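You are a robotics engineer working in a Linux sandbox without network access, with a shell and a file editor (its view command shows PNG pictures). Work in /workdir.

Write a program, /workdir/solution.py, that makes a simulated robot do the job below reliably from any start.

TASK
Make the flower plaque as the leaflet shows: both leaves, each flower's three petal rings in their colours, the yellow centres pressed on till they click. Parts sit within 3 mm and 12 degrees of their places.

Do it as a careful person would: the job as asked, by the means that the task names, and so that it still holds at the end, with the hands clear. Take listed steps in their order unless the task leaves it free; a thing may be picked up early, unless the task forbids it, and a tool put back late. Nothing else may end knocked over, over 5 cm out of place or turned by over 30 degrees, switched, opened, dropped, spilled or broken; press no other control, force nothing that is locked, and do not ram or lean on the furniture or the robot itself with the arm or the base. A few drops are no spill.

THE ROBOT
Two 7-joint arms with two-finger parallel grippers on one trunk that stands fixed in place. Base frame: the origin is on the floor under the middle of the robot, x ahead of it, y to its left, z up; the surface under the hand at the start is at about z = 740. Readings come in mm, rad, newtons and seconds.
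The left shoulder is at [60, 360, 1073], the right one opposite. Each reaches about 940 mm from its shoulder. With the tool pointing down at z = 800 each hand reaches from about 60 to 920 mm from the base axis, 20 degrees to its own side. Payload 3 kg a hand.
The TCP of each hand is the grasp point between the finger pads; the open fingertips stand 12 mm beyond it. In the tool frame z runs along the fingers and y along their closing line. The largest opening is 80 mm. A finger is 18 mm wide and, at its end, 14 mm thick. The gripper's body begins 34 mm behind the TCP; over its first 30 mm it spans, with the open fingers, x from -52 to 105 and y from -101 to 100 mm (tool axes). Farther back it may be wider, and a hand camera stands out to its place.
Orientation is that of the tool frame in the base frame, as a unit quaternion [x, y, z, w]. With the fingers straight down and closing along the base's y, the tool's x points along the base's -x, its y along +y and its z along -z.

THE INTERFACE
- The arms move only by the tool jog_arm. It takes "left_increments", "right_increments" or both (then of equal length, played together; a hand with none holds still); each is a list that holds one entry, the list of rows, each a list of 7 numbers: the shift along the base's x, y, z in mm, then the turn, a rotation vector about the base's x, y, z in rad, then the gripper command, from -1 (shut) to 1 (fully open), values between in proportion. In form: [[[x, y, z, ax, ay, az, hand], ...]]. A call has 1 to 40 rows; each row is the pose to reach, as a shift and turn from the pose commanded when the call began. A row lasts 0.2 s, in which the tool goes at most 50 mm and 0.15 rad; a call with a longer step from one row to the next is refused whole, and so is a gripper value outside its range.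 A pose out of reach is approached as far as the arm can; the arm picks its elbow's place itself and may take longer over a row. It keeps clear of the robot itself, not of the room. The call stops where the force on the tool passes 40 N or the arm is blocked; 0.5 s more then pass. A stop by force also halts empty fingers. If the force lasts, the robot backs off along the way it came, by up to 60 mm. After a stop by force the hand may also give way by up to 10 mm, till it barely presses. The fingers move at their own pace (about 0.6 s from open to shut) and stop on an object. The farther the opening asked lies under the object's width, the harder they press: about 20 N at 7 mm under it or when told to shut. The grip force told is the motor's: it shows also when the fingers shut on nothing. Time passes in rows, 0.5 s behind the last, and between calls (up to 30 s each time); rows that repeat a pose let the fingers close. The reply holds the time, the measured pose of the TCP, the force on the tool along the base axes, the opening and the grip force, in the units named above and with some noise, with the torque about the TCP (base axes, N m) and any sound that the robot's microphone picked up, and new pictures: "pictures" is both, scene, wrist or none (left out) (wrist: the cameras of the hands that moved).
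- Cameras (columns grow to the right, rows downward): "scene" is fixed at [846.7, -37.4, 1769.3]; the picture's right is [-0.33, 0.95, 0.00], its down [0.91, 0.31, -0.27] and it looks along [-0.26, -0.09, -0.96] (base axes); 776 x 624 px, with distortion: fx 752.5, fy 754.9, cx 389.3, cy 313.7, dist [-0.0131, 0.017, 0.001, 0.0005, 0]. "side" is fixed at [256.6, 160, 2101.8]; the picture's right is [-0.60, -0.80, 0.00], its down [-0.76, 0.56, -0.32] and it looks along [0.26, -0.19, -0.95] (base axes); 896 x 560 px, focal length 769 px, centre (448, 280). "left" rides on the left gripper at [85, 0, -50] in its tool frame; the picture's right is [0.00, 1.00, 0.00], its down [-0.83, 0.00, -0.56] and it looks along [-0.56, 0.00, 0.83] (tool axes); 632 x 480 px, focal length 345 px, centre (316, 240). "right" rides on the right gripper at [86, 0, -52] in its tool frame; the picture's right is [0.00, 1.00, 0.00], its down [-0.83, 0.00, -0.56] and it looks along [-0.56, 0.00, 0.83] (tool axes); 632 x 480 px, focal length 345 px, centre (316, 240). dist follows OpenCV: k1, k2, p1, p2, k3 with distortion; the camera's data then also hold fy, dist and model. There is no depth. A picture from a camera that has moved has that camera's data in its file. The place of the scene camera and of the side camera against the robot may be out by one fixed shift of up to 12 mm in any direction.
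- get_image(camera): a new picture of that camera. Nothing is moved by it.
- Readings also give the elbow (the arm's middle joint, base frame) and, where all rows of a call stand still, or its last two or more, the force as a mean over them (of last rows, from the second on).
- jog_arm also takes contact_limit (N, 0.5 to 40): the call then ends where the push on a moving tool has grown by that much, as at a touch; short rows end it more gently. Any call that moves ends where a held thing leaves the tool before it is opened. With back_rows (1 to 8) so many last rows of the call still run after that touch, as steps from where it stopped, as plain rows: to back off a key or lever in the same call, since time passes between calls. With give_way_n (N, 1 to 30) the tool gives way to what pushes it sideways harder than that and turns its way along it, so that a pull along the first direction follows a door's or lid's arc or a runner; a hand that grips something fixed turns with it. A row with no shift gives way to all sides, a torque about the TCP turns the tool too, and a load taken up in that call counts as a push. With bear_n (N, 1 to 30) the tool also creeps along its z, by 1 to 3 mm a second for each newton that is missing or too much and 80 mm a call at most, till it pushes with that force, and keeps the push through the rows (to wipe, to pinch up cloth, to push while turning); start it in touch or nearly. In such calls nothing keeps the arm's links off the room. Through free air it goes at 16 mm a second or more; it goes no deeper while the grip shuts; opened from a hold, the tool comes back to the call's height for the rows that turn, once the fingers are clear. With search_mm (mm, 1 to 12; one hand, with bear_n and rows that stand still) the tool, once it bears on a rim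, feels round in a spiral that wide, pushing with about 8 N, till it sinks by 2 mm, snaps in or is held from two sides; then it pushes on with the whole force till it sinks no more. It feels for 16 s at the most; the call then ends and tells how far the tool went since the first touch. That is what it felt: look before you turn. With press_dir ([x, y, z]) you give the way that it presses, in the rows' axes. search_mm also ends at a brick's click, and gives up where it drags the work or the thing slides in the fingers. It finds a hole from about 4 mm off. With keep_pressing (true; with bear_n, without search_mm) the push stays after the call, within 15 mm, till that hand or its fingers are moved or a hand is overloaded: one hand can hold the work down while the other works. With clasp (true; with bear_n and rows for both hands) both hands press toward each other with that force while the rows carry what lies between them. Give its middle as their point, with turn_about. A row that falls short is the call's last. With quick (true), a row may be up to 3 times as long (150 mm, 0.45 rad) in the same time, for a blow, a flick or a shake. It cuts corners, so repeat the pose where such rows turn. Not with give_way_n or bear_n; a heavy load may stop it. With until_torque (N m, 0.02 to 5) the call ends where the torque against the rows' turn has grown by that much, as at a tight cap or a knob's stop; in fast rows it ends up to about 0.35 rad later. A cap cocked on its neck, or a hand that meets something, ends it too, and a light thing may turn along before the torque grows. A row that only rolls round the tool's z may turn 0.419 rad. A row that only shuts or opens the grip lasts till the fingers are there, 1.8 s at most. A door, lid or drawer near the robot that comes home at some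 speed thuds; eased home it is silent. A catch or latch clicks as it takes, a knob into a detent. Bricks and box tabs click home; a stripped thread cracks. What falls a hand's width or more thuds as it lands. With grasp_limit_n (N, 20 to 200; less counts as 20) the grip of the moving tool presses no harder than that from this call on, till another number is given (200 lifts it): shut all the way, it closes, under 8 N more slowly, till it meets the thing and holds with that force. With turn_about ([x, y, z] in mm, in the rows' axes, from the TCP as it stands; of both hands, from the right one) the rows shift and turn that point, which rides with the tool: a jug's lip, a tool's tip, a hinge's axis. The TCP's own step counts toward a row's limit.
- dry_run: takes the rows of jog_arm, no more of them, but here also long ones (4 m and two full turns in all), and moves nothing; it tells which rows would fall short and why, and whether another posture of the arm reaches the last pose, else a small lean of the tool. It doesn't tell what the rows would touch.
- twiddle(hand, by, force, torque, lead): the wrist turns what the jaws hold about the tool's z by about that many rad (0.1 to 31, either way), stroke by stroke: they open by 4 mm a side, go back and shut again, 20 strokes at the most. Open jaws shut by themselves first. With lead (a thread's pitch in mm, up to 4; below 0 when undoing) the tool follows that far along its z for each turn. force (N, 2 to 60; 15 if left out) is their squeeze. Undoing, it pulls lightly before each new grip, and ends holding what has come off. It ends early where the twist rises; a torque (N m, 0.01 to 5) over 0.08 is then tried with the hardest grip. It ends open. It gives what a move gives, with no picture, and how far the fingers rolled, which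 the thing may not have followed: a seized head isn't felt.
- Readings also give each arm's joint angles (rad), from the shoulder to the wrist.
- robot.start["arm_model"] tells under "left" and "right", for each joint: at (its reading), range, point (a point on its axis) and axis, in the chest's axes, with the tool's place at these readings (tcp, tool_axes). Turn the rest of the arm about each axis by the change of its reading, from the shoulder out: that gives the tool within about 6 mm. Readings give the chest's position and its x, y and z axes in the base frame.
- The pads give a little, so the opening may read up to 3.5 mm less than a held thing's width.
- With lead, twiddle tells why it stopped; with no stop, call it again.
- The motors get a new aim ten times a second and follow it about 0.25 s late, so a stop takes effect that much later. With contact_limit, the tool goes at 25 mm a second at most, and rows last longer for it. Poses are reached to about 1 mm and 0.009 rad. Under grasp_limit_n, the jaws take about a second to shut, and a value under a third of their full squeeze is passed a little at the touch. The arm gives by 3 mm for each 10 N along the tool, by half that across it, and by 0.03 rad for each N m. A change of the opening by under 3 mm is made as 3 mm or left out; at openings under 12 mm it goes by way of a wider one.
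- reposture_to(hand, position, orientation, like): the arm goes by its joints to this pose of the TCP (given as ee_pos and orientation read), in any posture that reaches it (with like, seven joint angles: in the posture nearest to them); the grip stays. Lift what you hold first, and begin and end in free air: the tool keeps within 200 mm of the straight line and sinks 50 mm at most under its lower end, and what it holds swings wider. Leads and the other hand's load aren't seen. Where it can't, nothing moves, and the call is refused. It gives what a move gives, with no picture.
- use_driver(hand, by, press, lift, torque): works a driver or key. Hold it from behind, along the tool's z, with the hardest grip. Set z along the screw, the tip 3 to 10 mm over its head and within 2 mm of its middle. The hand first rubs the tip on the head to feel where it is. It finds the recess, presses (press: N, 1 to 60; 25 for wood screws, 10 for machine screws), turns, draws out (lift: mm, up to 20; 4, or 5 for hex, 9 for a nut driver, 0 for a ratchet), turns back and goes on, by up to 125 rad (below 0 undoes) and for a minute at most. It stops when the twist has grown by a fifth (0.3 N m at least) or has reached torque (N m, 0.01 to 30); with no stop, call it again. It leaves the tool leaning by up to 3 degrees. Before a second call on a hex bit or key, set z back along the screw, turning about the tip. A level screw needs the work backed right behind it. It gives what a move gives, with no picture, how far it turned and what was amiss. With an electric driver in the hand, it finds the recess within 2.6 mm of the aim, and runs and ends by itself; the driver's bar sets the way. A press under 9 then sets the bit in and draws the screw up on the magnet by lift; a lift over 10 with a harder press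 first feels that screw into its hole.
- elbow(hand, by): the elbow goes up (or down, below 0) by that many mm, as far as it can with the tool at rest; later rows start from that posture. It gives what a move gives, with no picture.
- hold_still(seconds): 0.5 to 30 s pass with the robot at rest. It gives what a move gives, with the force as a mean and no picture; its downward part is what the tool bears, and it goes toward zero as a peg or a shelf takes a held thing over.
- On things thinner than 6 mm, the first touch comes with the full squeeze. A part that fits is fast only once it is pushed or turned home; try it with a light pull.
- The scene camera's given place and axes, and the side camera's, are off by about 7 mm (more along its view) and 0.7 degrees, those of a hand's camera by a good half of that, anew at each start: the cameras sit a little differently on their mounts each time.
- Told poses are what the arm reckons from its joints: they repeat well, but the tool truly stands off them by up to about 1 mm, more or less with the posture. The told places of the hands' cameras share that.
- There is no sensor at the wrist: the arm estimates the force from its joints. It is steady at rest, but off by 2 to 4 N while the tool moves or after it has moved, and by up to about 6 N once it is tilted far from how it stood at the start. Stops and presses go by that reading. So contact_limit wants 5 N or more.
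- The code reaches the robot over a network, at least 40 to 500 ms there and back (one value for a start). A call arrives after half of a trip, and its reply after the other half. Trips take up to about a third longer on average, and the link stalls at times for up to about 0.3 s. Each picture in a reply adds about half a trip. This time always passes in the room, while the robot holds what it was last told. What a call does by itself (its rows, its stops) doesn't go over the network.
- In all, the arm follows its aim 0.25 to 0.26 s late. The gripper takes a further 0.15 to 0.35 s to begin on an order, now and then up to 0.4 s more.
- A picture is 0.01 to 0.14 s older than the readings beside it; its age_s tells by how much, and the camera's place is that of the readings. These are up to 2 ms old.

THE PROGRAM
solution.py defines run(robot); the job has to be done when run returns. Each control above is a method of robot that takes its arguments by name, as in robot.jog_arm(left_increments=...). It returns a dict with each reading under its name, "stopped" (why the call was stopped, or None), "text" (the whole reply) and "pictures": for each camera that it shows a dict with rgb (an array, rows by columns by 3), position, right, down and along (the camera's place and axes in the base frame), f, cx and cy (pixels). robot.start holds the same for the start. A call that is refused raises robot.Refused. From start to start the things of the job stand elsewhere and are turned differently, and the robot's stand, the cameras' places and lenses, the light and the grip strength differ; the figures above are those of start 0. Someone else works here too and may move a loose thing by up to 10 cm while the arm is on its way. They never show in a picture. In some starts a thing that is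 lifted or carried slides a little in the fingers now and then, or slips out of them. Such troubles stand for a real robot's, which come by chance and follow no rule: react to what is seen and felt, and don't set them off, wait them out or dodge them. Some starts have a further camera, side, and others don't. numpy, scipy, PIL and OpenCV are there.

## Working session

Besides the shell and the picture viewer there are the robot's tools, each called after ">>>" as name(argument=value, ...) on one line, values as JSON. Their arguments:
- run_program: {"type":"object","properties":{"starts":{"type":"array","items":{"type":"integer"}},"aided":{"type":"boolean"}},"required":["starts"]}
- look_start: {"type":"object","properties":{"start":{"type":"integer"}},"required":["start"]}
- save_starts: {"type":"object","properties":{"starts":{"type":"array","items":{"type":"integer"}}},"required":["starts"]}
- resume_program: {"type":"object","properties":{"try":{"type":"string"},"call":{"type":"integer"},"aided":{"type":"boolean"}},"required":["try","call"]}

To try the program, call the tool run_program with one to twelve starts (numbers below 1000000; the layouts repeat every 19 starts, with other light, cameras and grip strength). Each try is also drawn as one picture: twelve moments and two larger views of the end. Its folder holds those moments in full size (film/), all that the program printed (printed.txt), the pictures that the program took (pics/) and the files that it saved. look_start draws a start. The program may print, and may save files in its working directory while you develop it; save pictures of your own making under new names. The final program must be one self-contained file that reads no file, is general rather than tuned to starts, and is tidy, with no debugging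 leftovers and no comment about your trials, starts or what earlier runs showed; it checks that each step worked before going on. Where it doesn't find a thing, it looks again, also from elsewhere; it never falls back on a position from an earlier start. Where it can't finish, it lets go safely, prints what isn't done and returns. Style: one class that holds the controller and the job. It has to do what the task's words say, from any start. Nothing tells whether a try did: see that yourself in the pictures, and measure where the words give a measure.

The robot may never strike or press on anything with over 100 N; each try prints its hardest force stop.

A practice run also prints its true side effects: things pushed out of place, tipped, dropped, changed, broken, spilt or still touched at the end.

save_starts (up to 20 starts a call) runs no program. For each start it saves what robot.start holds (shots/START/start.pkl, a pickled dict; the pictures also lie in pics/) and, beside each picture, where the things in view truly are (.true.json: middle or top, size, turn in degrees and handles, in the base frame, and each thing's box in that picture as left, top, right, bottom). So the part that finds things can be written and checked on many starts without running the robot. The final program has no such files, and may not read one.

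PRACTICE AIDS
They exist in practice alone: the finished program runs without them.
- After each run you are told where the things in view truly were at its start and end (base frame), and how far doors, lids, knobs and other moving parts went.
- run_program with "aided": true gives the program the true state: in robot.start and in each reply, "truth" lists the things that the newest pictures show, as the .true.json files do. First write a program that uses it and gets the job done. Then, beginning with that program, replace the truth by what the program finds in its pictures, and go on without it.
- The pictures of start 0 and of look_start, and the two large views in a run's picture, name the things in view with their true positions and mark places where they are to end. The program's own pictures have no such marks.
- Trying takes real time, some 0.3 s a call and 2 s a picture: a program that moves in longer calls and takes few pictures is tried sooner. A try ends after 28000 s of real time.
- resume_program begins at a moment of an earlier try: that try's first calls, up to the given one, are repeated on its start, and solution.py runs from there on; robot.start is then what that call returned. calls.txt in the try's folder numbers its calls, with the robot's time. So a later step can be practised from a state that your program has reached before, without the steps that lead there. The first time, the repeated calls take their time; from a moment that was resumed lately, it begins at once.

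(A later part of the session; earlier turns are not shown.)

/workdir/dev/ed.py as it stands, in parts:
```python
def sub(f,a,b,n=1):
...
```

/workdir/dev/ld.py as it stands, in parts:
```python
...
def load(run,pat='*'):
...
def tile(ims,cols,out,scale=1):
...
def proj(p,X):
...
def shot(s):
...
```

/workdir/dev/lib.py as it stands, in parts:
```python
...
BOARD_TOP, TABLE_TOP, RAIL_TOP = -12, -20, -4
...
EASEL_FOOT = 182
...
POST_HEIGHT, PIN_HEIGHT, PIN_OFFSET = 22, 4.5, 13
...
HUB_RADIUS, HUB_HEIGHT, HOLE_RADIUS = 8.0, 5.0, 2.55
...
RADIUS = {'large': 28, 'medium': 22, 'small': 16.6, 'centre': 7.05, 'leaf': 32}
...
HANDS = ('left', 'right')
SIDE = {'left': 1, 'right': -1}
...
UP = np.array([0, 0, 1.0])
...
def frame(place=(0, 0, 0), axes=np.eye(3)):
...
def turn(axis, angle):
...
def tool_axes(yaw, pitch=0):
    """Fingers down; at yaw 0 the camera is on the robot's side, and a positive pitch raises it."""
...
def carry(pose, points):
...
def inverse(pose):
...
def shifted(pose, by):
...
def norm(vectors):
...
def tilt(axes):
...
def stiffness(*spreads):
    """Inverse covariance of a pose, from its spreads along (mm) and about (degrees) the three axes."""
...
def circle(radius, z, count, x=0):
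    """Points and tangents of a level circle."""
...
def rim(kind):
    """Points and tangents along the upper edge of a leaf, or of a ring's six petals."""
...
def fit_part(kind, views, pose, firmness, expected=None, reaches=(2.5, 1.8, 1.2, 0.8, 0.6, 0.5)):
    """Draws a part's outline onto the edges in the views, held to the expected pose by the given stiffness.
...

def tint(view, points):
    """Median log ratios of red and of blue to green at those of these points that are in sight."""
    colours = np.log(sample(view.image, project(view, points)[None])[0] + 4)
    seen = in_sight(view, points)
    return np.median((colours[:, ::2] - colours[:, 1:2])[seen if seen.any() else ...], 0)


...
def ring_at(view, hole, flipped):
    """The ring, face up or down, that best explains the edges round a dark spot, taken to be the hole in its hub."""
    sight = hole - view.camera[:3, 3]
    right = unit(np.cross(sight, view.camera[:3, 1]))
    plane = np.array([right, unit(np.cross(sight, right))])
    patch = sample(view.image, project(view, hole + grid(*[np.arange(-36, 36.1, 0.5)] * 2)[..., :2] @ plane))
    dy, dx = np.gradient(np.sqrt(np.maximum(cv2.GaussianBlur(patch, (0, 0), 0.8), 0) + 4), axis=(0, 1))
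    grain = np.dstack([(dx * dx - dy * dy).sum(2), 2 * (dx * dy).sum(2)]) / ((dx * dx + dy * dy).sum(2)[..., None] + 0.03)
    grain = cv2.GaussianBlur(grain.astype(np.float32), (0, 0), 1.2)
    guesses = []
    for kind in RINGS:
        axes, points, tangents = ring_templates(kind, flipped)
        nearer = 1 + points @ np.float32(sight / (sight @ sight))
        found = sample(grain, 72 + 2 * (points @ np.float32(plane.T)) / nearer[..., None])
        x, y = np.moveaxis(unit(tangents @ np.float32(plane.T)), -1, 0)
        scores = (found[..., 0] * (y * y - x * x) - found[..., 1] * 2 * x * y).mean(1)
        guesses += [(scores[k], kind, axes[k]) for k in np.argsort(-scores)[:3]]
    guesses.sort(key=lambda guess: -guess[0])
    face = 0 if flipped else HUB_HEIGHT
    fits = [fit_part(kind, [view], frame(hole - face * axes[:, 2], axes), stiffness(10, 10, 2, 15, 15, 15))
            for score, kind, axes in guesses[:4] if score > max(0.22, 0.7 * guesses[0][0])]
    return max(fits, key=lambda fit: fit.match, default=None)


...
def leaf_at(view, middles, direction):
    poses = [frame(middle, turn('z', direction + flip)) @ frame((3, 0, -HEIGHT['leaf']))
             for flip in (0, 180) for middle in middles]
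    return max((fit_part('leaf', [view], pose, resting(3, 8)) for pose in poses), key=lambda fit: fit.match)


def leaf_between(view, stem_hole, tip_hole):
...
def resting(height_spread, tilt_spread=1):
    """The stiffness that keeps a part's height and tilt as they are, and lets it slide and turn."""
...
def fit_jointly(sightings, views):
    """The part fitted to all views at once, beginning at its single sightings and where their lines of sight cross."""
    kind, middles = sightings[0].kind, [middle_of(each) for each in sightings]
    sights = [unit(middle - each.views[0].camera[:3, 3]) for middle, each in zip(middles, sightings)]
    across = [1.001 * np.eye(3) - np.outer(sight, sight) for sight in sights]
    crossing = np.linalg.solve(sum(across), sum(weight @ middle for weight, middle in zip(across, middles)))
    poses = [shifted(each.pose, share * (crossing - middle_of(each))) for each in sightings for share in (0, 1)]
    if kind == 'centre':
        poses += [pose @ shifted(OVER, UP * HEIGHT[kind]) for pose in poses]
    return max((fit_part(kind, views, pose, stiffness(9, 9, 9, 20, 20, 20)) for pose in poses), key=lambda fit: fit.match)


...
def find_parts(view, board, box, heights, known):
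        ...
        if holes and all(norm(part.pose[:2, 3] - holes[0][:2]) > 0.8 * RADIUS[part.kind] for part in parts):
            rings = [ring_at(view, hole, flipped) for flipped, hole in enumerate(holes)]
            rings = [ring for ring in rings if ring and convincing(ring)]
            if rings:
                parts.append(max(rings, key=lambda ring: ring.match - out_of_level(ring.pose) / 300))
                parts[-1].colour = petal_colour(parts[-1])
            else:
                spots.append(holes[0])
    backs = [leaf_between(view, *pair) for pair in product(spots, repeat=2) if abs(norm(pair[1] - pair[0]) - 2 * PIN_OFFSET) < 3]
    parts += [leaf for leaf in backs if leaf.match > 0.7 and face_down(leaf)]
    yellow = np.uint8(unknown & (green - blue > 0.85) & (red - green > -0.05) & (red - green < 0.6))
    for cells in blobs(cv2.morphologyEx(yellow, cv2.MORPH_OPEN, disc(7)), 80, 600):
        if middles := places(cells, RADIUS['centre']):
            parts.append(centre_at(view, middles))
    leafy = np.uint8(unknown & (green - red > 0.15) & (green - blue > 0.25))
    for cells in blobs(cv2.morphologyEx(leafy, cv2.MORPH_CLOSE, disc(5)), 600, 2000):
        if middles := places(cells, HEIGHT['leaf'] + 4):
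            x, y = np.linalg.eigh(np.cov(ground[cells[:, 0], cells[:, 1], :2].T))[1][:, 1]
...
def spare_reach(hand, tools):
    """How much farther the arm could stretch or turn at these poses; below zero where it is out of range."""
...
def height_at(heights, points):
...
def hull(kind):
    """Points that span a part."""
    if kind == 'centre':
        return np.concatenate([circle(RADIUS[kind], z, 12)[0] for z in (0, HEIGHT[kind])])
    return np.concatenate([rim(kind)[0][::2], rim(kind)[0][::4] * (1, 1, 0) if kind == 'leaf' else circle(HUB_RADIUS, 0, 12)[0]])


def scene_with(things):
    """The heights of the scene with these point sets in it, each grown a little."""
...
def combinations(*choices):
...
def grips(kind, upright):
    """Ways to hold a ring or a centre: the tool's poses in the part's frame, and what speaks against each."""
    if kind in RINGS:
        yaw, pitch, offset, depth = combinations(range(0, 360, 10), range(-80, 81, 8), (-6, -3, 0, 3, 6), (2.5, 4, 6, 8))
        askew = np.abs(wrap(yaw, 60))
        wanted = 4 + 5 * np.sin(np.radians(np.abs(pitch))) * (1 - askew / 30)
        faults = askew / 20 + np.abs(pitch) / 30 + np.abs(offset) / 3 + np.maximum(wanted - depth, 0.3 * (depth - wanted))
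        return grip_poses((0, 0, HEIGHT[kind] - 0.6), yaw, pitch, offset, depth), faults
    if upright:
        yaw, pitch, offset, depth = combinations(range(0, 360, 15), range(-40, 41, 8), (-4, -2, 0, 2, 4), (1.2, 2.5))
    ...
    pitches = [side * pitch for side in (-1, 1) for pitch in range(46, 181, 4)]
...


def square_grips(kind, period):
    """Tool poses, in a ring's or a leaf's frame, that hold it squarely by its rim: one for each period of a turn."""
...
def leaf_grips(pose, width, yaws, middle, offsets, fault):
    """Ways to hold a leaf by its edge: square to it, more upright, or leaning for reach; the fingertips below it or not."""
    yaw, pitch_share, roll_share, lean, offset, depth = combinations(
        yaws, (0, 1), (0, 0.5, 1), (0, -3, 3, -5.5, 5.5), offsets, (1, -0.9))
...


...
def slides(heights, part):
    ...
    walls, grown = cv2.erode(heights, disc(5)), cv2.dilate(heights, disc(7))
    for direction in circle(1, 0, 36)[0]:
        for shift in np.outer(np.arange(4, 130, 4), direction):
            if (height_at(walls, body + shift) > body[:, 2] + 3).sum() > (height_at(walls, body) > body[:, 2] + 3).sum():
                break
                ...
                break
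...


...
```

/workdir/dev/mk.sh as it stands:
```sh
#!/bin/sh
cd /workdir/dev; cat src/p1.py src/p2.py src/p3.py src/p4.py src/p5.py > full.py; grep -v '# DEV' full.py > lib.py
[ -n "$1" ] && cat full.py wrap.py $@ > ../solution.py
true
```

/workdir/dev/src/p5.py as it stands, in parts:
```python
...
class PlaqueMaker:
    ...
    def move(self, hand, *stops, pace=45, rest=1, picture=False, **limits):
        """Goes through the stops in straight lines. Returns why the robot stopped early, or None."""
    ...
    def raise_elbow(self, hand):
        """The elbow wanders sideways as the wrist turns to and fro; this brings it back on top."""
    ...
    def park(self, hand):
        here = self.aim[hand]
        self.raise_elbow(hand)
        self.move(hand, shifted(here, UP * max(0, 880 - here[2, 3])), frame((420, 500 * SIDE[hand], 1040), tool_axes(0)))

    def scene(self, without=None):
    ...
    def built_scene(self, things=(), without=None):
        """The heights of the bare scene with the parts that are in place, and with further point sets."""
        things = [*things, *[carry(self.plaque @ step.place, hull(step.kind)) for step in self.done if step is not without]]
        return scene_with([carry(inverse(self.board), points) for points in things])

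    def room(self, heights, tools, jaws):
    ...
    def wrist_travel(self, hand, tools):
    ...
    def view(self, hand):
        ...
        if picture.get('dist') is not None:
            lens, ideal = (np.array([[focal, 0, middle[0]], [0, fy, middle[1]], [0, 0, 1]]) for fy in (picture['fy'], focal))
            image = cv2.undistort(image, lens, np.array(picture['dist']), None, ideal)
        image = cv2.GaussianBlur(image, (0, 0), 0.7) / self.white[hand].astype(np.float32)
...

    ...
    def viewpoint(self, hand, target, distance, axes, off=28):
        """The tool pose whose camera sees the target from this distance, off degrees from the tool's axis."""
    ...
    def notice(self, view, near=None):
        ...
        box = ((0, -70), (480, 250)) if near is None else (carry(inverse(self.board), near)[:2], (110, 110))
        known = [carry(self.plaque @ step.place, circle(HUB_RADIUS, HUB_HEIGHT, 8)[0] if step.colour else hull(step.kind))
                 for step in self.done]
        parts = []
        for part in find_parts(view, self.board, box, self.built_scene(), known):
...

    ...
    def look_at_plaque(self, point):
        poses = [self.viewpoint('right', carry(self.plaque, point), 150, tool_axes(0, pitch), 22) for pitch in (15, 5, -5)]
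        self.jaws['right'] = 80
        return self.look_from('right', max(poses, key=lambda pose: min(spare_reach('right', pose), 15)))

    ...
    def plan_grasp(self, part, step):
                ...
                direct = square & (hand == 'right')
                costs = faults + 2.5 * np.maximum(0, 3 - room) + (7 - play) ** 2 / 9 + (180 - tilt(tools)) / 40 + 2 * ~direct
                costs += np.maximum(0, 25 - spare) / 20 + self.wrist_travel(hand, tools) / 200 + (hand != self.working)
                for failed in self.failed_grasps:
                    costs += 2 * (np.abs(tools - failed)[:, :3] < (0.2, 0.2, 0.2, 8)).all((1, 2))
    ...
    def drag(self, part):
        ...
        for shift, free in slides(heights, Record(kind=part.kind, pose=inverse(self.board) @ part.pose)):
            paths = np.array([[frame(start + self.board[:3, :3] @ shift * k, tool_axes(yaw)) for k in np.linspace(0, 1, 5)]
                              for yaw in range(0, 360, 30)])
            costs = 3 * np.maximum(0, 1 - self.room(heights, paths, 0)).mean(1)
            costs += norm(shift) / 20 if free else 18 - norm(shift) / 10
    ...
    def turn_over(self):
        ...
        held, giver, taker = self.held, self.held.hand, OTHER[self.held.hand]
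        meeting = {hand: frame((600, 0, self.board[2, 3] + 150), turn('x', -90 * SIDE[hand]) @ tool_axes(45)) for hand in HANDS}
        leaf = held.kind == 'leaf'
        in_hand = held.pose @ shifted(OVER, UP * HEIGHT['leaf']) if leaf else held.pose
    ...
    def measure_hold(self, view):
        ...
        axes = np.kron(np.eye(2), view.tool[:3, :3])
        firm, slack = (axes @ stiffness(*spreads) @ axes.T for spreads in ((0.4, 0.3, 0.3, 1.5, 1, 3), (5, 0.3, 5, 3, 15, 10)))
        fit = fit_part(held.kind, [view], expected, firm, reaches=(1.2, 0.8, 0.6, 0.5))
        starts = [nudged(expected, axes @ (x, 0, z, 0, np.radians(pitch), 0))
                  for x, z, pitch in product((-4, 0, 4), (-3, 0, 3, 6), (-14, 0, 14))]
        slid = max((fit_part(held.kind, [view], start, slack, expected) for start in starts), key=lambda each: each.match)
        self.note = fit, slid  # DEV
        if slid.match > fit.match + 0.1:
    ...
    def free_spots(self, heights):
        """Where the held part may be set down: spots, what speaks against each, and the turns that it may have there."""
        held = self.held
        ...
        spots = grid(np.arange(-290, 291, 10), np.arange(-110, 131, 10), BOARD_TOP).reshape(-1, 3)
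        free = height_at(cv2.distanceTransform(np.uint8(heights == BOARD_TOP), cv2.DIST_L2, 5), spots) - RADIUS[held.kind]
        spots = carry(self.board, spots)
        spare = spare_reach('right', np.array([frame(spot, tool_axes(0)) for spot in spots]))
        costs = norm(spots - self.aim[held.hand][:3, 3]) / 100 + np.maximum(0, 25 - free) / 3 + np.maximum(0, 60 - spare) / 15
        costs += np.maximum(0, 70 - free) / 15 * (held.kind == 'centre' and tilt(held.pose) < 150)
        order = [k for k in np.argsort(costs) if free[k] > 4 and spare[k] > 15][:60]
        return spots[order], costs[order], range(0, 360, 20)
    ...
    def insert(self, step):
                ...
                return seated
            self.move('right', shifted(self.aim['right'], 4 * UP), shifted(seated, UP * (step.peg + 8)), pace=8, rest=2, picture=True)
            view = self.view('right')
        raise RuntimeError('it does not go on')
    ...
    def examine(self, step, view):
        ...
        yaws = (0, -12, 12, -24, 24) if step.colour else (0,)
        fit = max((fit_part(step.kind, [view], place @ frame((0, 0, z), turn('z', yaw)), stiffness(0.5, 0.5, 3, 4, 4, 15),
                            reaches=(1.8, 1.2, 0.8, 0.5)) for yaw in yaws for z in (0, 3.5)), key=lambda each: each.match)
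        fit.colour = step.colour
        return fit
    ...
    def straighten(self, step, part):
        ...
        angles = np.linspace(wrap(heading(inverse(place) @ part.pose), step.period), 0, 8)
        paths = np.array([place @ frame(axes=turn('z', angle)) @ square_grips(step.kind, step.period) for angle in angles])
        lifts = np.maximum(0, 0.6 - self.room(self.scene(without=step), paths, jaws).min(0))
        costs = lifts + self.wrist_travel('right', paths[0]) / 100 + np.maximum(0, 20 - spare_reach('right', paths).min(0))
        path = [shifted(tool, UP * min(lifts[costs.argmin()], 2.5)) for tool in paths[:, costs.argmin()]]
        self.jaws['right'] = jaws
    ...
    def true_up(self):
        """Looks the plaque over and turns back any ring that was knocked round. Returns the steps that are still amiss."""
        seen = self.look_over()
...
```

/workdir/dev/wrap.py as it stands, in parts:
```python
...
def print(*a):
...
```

View /workdir/start0/pics/000_scene.png

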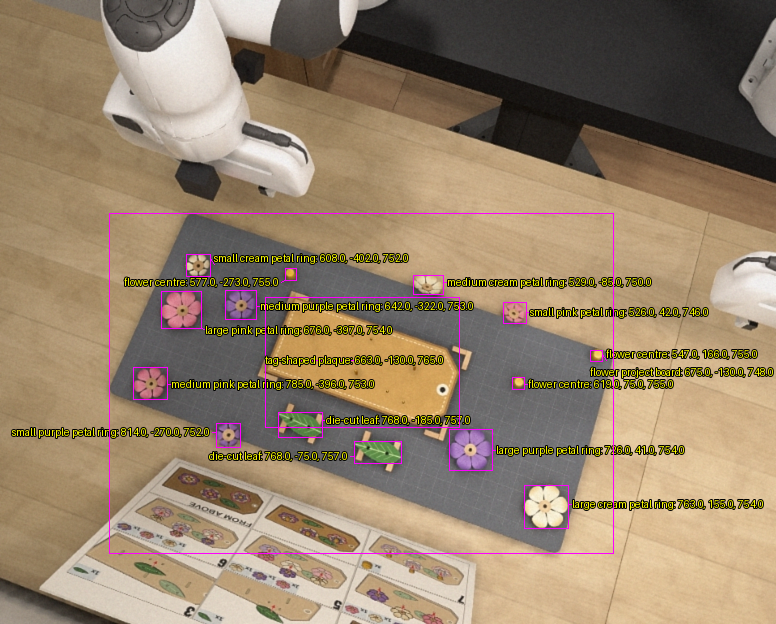

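```bash
cd /workdir/dev; cp lib.py lib_before.py; cat > fix13.py <<'EOF'
from ed import sub
sub('src/p3.py','''    grain = np.dstack([(dx * dx - dy * dy).sum(2), 2 * (dx * dy).sum(2)]) / ((dx * dx + dy * dy).sum(2)[..., None] + 0.03)
''','''    strength = (dx * dx + dy * dy).sum(2, keepdims=True) + 0.03
    grain = np.dstack([(dx * dx - dy * dy).sum(2), 2 * (dx * dy).sum(2)]) / strength
''')
sub('src/p3.py','''    return max((fit_part(kind, views, pose, stiffness(9, 9, 9, 20, 20, 20)) for pose in poses), key=lambda fit: fit.match)
''','''    return best_fit(fit_part(kind, views, pose, stiffness(9, 9, 9, 20, 20, 20)) for pose in poses)
''')
sub('src/p3.py','''    return max(fits, key=lambda fit: fit.match, default=None)
''','''    return best_fit(fits)
''')
sub('src/p3.py','''    return max((fit_part('leaf', [view], pose, resting(3, 8)) for pose in poses), key=lambda fit: fit.match)
''','''    return best_fit(fit_part('leaf', [view], pose, resting(3, 8)) for pose in poses)
''')
sub('src/p3.py','''def tint(view, points):''','''def best_fit(fits):
    return max(fits, key=lambda fit: fit.match, default=None)


def tint(view, points):''')
sub('src/p3.py','''    backs = [leaf_between(view, *pair) for pair in product(spots, repeat=2) if abs(norm(pair[1] - pair[0]) - 2 * PIN_OFFSET) < 3]
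''','''    backs = [leaf_between(view, one, other) for one, other in product(spots, repeat=2)
             if abs(norm(other - one) - 2 * PIN_OFFSET) < 3]
''')
sub('src/p4.py','''    return np.concatenate([rim(kind)[0][::2], rim(kind)[0][::4] * (1, 1, 0) if kind == 'leaf' else circle(HUB_RADIUS, 0, 12)[0]])
''','''    underside = rim(kind)[0][::4] * (1, 1, 0) if kind == 'leaf' else circle(HUB_RADIUS, 0, 12)[0]
    return np.concatenate([rim(kind)[0][::2], underside])
''')
sub('src/p4.py','''        yaw, pitch, offset, depth = combinations(range(0, 360, 10), range(-80, 81, 8), (-6, -3, 0, 3, 6), (2.5, 4, 6, 8))
''','''        yaw, pitch, offset, depth = combinations(range(0, 360, 10), range(-80, 81, 8), range(-6, 7, 3), (2.5, 4, 6, 8))
''')
sub('src/p4.py','''        faults = askew / 20 + np.abs(pitch) / 30 + np.abs(offset) / 3 + np.maximum(wanted - depth, 0.3 * (depth - wanted))
''','''        wrong_depth = np.maximum(wanted - depth, 0.3 * (depth - wanted))
        faults = askew / 20 + np.abs(pitch) / 30 + np.abs(offset) / 3 + wrong_depth
''')
sub('src/p4.py','''    """Ways to hold a leaf by its edge: square to it, more upright, or leaning for reach; the fingertips below it or not."""
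''','''    """Ways to hold a leaf by its edge: square to it, more upright, or leaning for reach; deep or shallow."""
''')
sub('src/p4.py','''    for direction in circle(1, 0, 36)[0]:
''','''    caught = (height_at(walls, body) > body[:, 2] + 3).sum()
    for direction in circle(1, 0, 36)[0]:
''')
sub('src/p4.py','''.sum() > (height_at(walls, body) > body[:, 2] + 3).sum():''','''.sum() > caught:''')
sub('src/p5.py','''        here = self.aim[hand]
        self.raise_elbow(hand)
        self.move(hand, shifted(here, UP * max(0, 880 - here[2, 3])), frame((420, 500 * SIDE[hand], 1040), tool_axes(0)))
''','''        raised = shifted(self.aim[hand], UP * max(0, 880 - self.aim[hand][2, 3]))
        self.raise_elbow(hand)
        self.move(hand, raised, frame((420, 500 * SIDE[hand], 1040), tool_axes(0)))
''')
sub('src/p5.py','''        things = [*things, *[carry(self.plaque @ step.place, hull(step.kind)) for step in self.done if step is not without]]
        return scene_with([carry(inverse(self.board), points) for points in things])
''','''        built = [carry(self.plaque @ step.place, hull(step.kind)) for step in self.done if step is not without]
        return scene_with([carry(inverse(self.board), points) for points in (*things, *built)])
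''')
sub('src/p5.py','''            lens, ideal = (np.array([[focal, 0, middle[0]], [0, fy, middle[1]], [0, 0, 1]]) for fy in (picture['fy'], focal))
''','''            lens, ideal = (np.c_[(focal, 0, 0), (0, fy, 0), (*middle, 1)] for fy in (picture['fy'], focal))
''')
sub('src/p5.py','''        known = [carry(self.plaque @ step.place, circle(HUB_RADIUS, HUB_HEIGHT, 8)[0] if step.colour else hull(step.kind))
                 for step in self.done]
''','''        hub = circle(HUB_RADIUS, HUB_HEIGHT, 8)[0]
        known = [carry(self.plaque @ step.place, hub if step.colour else hull(step.kind)) for step in self.done]
''')
sub('src/p5.py','''        poses = [self.viewpoint('right', carry(self.plaque, point), 150, tool_axes(0, pitch), 22) for pitch in (15, 5, -5)]
''','''        target = carry(self.plaque, point)
        poses = [self.viewpoint('right', target, 150, tool_axes(0, pitch), 22) for pitch in (15, 5, -5)]
''')
sub('src/p5.py','''                costs = faults + 2.5 * np.maximum(0, 3 - room) + (7 - play) ** 2 / 9 + (180 - tilt(tools)) / 40 + 2 * ~direct
                costs += np.maximum(0, 25 - spare) / 20 + self.wrist_travel(hand, tools) / 200 + (hand != self.working)
''','''                costs = faults + 2.5 * np.maximum(0, 3 - room) + (7 - play) ** 2 / 9 + np.maximum(0, 25 - spare) / 20
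                costs += (180 - tilt(tools)) / 40 + self.wrist_travel(hand, tools) / 200
                costs += 2 * ~direct + (hand != self.working)
''')
sub('src/p5.py','''            paths = np.array([[frame(start + self.board[:3, :3] @ shift * k, tool_axes(yaw)) for k in np.linspace(0, 1, 5)]
                              for yaw in range(0, 360, 30)])
''','''            line = np.linspace(start, start + self.board[:3, :3] @ shift, 5)
            paths = np.array([[frame(place, tool_axes(yaw)) for place in line] for yaw in range(0, 360, 30)])
''')
sub('src/p5.py','''        meeting = {hand: frame((600, 0, self.board[2, 3] + 150), turn('x', -90 * SIDE[hand]) @ tool_axes(45)) for hand in HANDS}
''','''        middle = (600, 0, self.board[2, 3] + 150)
        meeting = {hand: frame(middle, turn('x', -90 * SIDE[hand]) @ tool_axes(45)) for hand in HANDS}
''')
sub('src/p5.py','''        firm, slack = (axes @ stiffness(*spreads) @ axes.T for spreads in ((0.4, 0.3, 0.3, 1.5, 1, 3), (5, 0.3, 5, 3, 15, 10)))
''','''        firm = axes @ stiffness(0.4, 0.3, 0.3, 1.5, 1, 3) @ axes.T
        slack = axes @ stiffness(5, 0.3, 5, 3, 15, 10) @ axes.T
''')
sub('src/p5.py','''        slid = max((fit_part(held.kind, [view], start, slack, expected) for start in starts), key=lambda each: each.match)
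''','''        slid = best_fit(fit_part(held.kind, [view], start, slack, expected) for start in starts)
''')
sub('src/p5.py','''"""Where the held part may be set down: spots, what speaks against each, and the turns that it may have there."""''','''"""Where the held part may be set down: spots, what speaks against each, and the turns it may have there."""''')
sub('src/p5.py','''        free = height_at(cv2.distanceTransform(np.uint8(heights == BOARD_TOP), cv2.DIST_L2, 5), spots) - RADIUS[held.kind]
''','''        distances = cv2.distanceTransform(np.uint8(heights == BOARD_TOP), cv2.DIST_L2, 5)
        free = height_at(distances, spots) - RADIUS[held.kind]
''')
sub('src/p5.py','''        costs = norm(spots - self.aim[held.hand][:3, 3]) / 100 + np.maximum(0, 25 - free) / 3 + np.maximum(0, 60 - spare) / 15
''','''        costs = norm(spots - self.aim[held.hand][:3, 3]) / 100
        costs += np.maximum(0, 25 - free) / 3 + np.maximum(0, 60 - spare) / 15
''')
sub('src/p5.py','''            self.move('right', shifted(self.aim['right'], 4 * UP), shifted(seated, UP * (step.peg + 8)), pace=8, rest=2, picture=True)
''','''            retreat = shifted(self.aim['right'], 4 * UP), shifted(seated, UP * (step.peg + 8))
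            self.move('right', *retreat, pace=8, rest=2, picture=True)
''')
sub('src/p5.py','''        fit = max((fit_part(step.kind, [view], place @ frame((0, 0, z), turn('z', yaw)), stiffness(0.5, 0.5, 3, 4, 4, 15),
                            reaches=(1.8, 1.2, 0.8, 0.5)) for yaw in yaws for z in (0, 3.5)), key=lambda each: each.match)
''','''        starts = [place @ frame((0, 0, z), turn('z', yaw)) for yaw in yaws for z in (0, 3.5)]
        fit = best_fit(fit_part(step.kind, [view], start, stiffness(0.5, 0.5, 3, 4, 4, 15), reaches=(1.8, 1.2, 0.8, 0.5))
                       for start in starts)
''')
sub('src/p5.py','''        paths = np.array([place @ frame(axes=turn('z', angle)) @ square_grips(step.kind, step.period) for angle in angles])
''','''        ways = square_grips(step.kind, step.period)
        paths = np.array([place @ frame(axes=turn('z', angle)) @ ways for angle in angles])
''')
sub('src/p5.py','''        costs = lifts + self.wrist_travel('right', paths[0]) / 100 + np.maximum(0, 20 - spare_reach('right', paths).min(0))
''','''        spare = spare_reach('right', paths).min(0)
        costs = lifts + self.wrist_travel('right', paths[0]) / 100 + np.maximum(0, 20 - spare)
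''')
sub('src/p5.py','''"""Looks the plaque over and turns back any ring that was knocked round. Returns the steps that are still amiss."""''','''"""Looks the plaque over and turns back any ring that was knocked round. Returns the steps still amiss."""''')
EOF
python3 fix13.py; ./mk.sh; for f in src/p*.py; do awk -v f=$f '{ if (length($0)>120) print f":"NR": "$0 }' $f; done; python3 -c "
import numpy as np
focal=345.;middle=np.array([316.,240]); print(np.c_[(focal, 0, 0), (0, 346., 0), (*middle, 1)], np.c_[(focal, 0, 0), (0, 346., 0), (*middle, 1)].flags['C_CONTIGUOUS'])
import cv2
l=np.c_[(focal, 0, 0), (0, 346., 0), (*middle, 1)]
print(cv2.undistort(np.zeros((480,632,3),np.float32),l,np.zeros(5),None,l).shape)"; cat ld.py
```

```text
src/p5.py:581:         fit = best_fit(fit_part(step.kind, [view], start, stiffness(0.5, 0.5, 3, 4, 4, 15), reaches=(1.8, 1.2, 0.8, 0.5))
[[345.   0. 316.]
 [  0. 346. 240.]
 [  0.   0.   1.]] True
(480, 632, 3)
import pickle,glob,numpy as np,cv2
from scipy.spatial.transform import Rotation as Rot
np.set_printoptions(precision=3,suppress=True,linewidth=200)
def load(run,pat='*'):
    return [dict(pickle.load(open(f,'rb')),file=f) for f in sorted(glob.glob(f'/workdir/runs/{run}*/{pat}.pkl'))]
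def tile(ims,cols,out,scale=1):
    h=max(i.shape[0] for i in ims); w=max(i.shape[1] for i in ims)
    M=np.zeros(((len(ims)+cols-1)//cols*h,cols*w,3),np.uint8)
    for k,i in enumerate(ims):
        if i.ndim==2: i=np.dstack([i]*3)
        M[k//cols*h:k//cols*h+i.shape[0],k%cols*w:k%cols*w+i.shape[1]]=np.clip(i,0,255)
    if scale!=1: M=cv2.resize(M,None,fx=scale,fy=scale,interpolation=cv2.INTER_AREA if scale<1 else cv2.INTER_CUBIC)
    cv2.imwrite('/workdir/dev/'+out,M[:,:,::-1])
def proj(p,X):
    d=np.asarray(X,float)-p['position']; z=d@p['along']
    return np.stack([p['cx']+p['f']*(d@p['right'])/z,p['cy']+p['f']*(d@p['down'])/z],-1)
def crop(im,uv,r,s):
    M=np.array([[s,0,-s*(uv[0]-r)],[0,s,-s*(uv[1]-r)]],float)
    return cv2.warpAffine(im,M,(int(2*r*s),int(2*r*s)),flags=cv2.INTER_CUBIC)
import json,os
def shot(s):
    d=pickle.load(open(f'/workdir/shots/{s}/start.pkl','rb')); T={}
    for c in d['pictures']:
        for t in json.load(open(f'/workdir/shots/{s}/pics/000_{c}.true.json'))['things']:
            T[(t['name'],tuple(t['centre']))]=t
    return d,list(T.values())
SHOTS=sorted(int(s) for s in os.listdir('/workdir/shots'))
def views(run,pat='*'):
    import lib
    o=[]
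    for d in load(run,'v'+pat):
        v=lib.Record(**d); v.image=cv2.GaussianBlur(v.rgb.astype(np.float32),(0,0),0.7)/v.white.astype(np.float32); v.n=int(os.path.basename(v.file)[1:4]); o.append(v)
    return o
def draw(v,parts,im=None,s=1):
    import lib
    im=cv2.resize(v.rgb,None,fx=s,fy=s,interpolation=cv2.INTER_CUBIC) if im is None else im
    for p in parts:
        P=lib.carry(p.pose,lib.outline(p.kind,lib.carry(lib.inverse(p.pose),v.camera[:3,3]))[0])
        for u,ok in zip(lib.project(v,P),lib.in_sight(v,P)): cv2.circle(im,tuple(np.round((u+.5)*s-.5).astype(int)),int(s>2),(0,255,255) if ok else (255,0,0),-1)
    return im
def drawcrop(v,p,r=None,size=260):
    import lib
    c=lib.project(v,lib.carry(p.pose,[0,0,5])); r=r or (lib.RADIUS[p.kind]+7)*v.focal/lib.norm(p.pose[:3,3]-v.camera[:3,3]); s=size/2/r
    im=crop(v.rgb,c,r,s)
    P=lib.carry(p.pose,lib.outline(p.kind,lib.carry(lib.inverse(p.pose),v.camera[:3,3]))[0])
    for u,ok in zip(lib.project(v,P),lib.in_sight(v,P)): cv2.circle(im,tuple(np.round((u-c+r)*s).astype(int)),1,(0,255,255) if ok else (255,0,0),-1)
    return im
def tname(p): return {'leaf':'die-cut leaf','centre':'flower centre'}.get(p.kind) or f'{p.kind} {p.colour} petal ring'
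def mid(p):
    import lib
    return lib.carry(p.pose,[0,0,{'large':5.5,'medium':5,'small':4,'centre':7.5,'leaf':1}[p.kind]])
def oldviews(run,pat):
    import lib
    from cal0 import pose as cpose
    return [lib.Record(image=cv2.GaussianBlur(d['pictures']['right']['rgb'].astype('f'),(0,0),.7),rgb=d['pictures']['right']['rgb'],focal=345.3,middle=np.array([316,240.]),camera=cpose(d),jaws=d['readings']['right_opening'],hand='right',truth=d.get('truth'),tool=lib.frame(d['readings']['right_ee_pos'],Rot.from_quat(d['readings']['right_orientation']).as_matrix())) for d in load(run,pat)]
```

```bash
cd /workdir/dev; python3 - <<'EOF'
from ed import sub
sub('src/p5.py','''        fit = best_fit(fit_part(step.kind, [view], start, stiffness(0.5, 0.5, 3, 4, 4, 15), reaches=(1.8, 1.2, 0.8, 0.5))
                       for start in starts)
''','''        firmness = stiffness(0.5, 0.5, 3, 4, 4, 15)
        fit = best_fit(fit_part(step.kind, [view], start, firmness, reaches=(1.8, 1.2, 0.8, 0.5)) for start in starts)
''')
EOF
./mk.sh; awk '{ if (length($0)>120) print NR": "$0 }' lib.py; python3 t9.py | grep -v '^=='
cat > t10.py <<'EOF'
# leaflet as seen by the right wrist camera in the first look of each run (rectified on the easel plane)
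from ld import *
import lib
from lib import *
ims=[]
for s in range(100,119):
    f=glob.glob(f'/workdir/runs/0*_start{s}/v000*.pkl')
    d=pickle.load(open(f[0],'rb'))
    import re
    sh=shot(s%19)
    p=sh[0]['pictures']['scene']
    pl=[t for t in sh[1] if 'plaque' in t['name']][0]['centre']
    B=frame((pl[0],pl[1],760),turn('z',-90))
    u,w=np.meshgrid(np.arange(-230,230,1.),np.arange(310,-5,-1.))
    P=carry(B,np.dstack([u,EASEL_FOOT+w*0.5,TABLE_TOP+w*0.866]))
    best=None
    for c in sh[0]['pictures']:
        p=sh[0]['pictures'][c]
        p={k:np.array(v) if isinstance(v,list) else v for k,v in p.items()}
        uv=proj(p,P).astype(np.float32)
        if c=='scene': ims.append(cv2.remap(p['rgb'],uv,None,cv2.INTER_CUBIC))
tile(ims,4,'a.png',0.9)
EOF
python3 t10.py
```

```text
  centre 1 [ 514. -594.  747.] tilt 90 right cost 21.4 direct False room 2.4 rel 62.0 spare 25 t 0.2
  leaf 1 [818. -75. 757.] tilt 0 right cost 4.3 direct True room 3.1 rel 5.5 spare 7 t 1.1
  leaf 2 [818. -75. 757.] tilt 0 right cost 4.2 direct True room 3.1 rel 5.5 spare 7 t 0.3
  centre 1 [ 464. -136.  747.] tilt 90 right cost 31.2 direct False room 3.0 rel 90.0 spare 68 t 0.2
  centre 1 [ 530. -479.  747.] tilt 90 right cost 19.9 direct False room 1.7 rel 46.0 spare 42 t 0.2
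  the small purple ring [ 820. -179.  749.] tilt 41 right cost 8.4 direct False room 3.8 rel 56.0 spare 56 t 0.5
  the small purple ring [770. -18. 749.] tilt 43 right cost 8.4 direct False room 2.2 rel 56.0 spare 37 t 0.5
  the medium cream ring [869.  37. 751.] tilt 40 left cost 10.5 direct False room 2.8 rel 80.0 spare 10 t 0.2
```

View /workdir/dev/a.png

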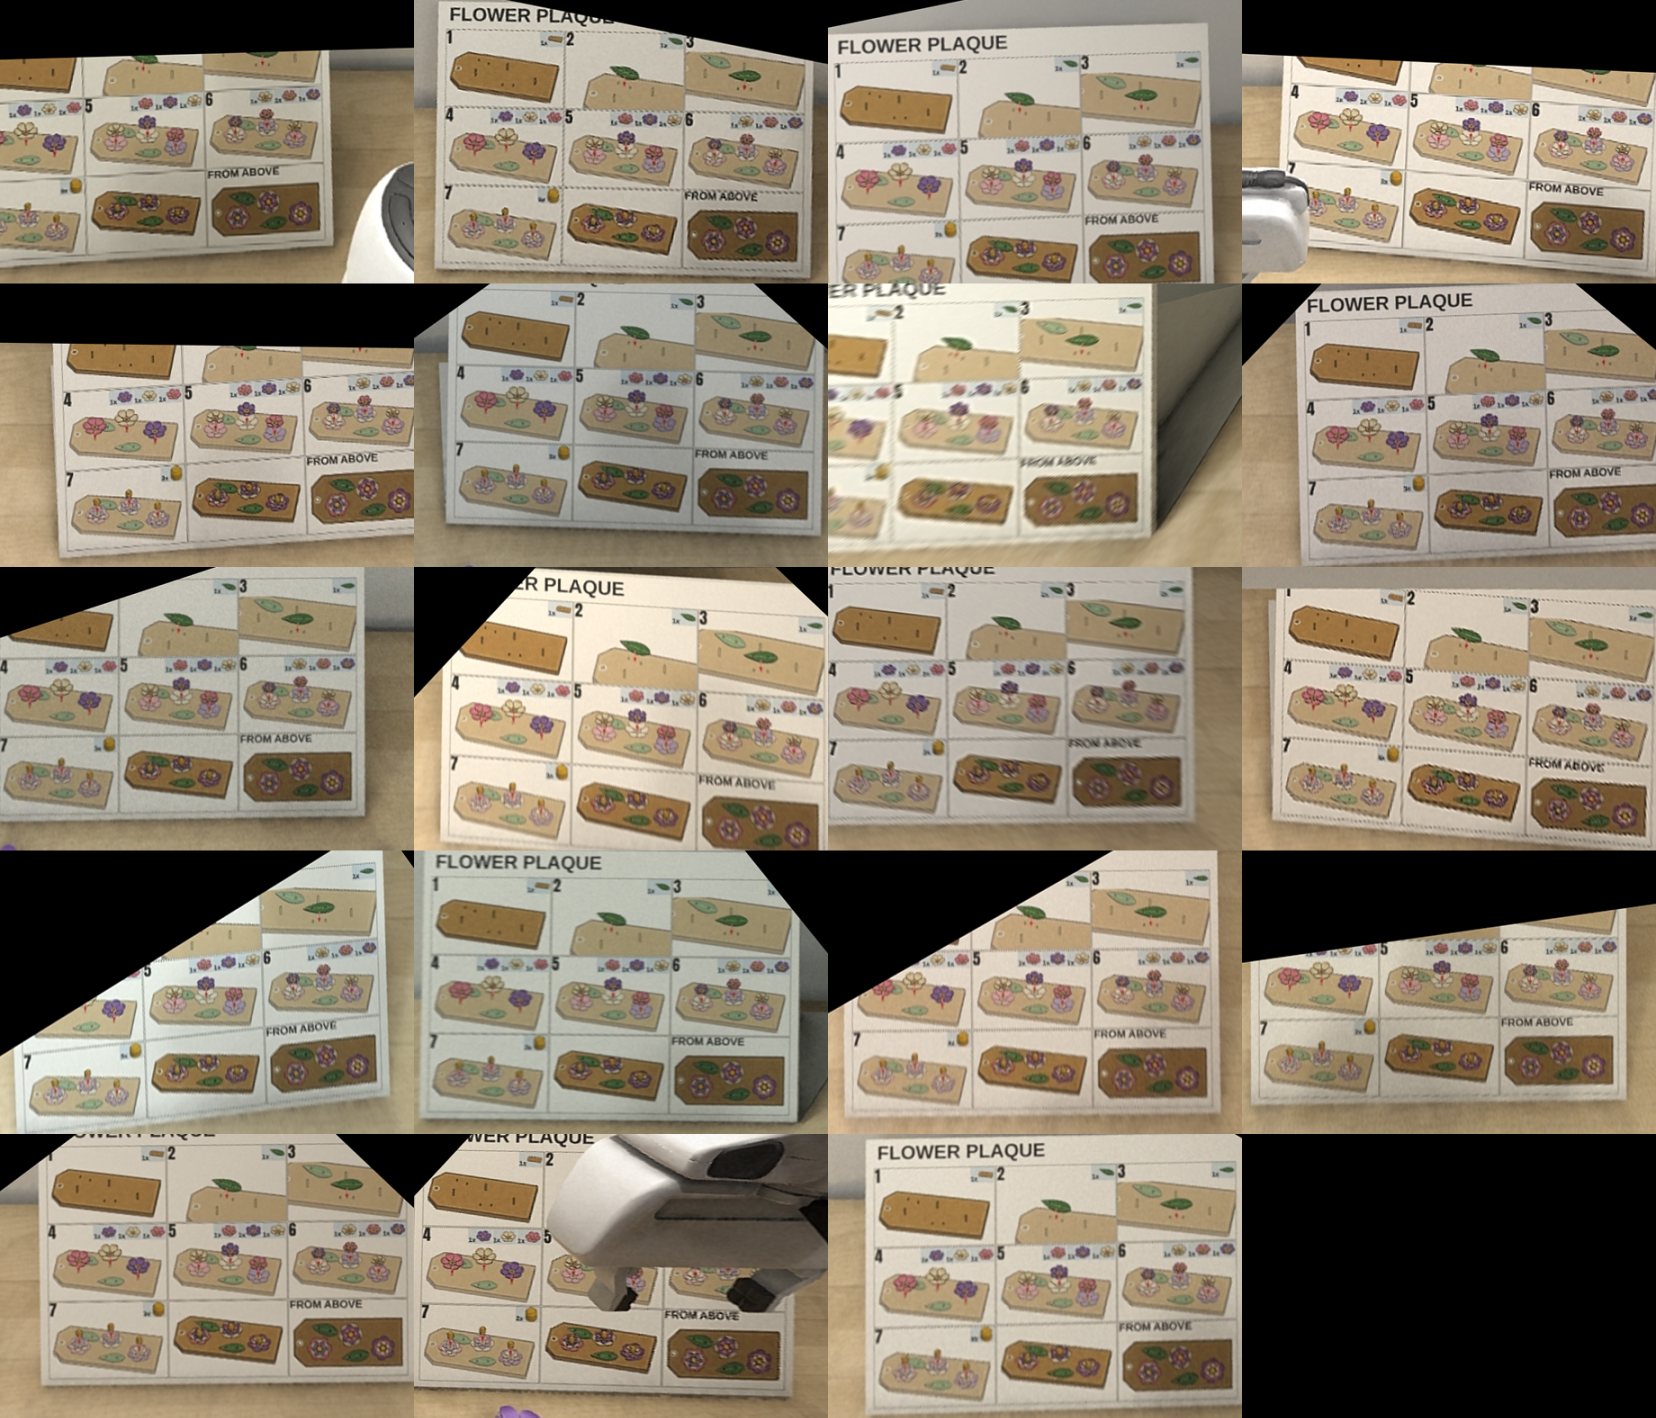

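```bash
cd /workdir/dev; ./mk.sh; cp lib.py ../solution.py; cp -r src src_020; grep -c DEV ../solution.py; wc -l ../solution.py
```

```text
0
1497 ../solution.py
```

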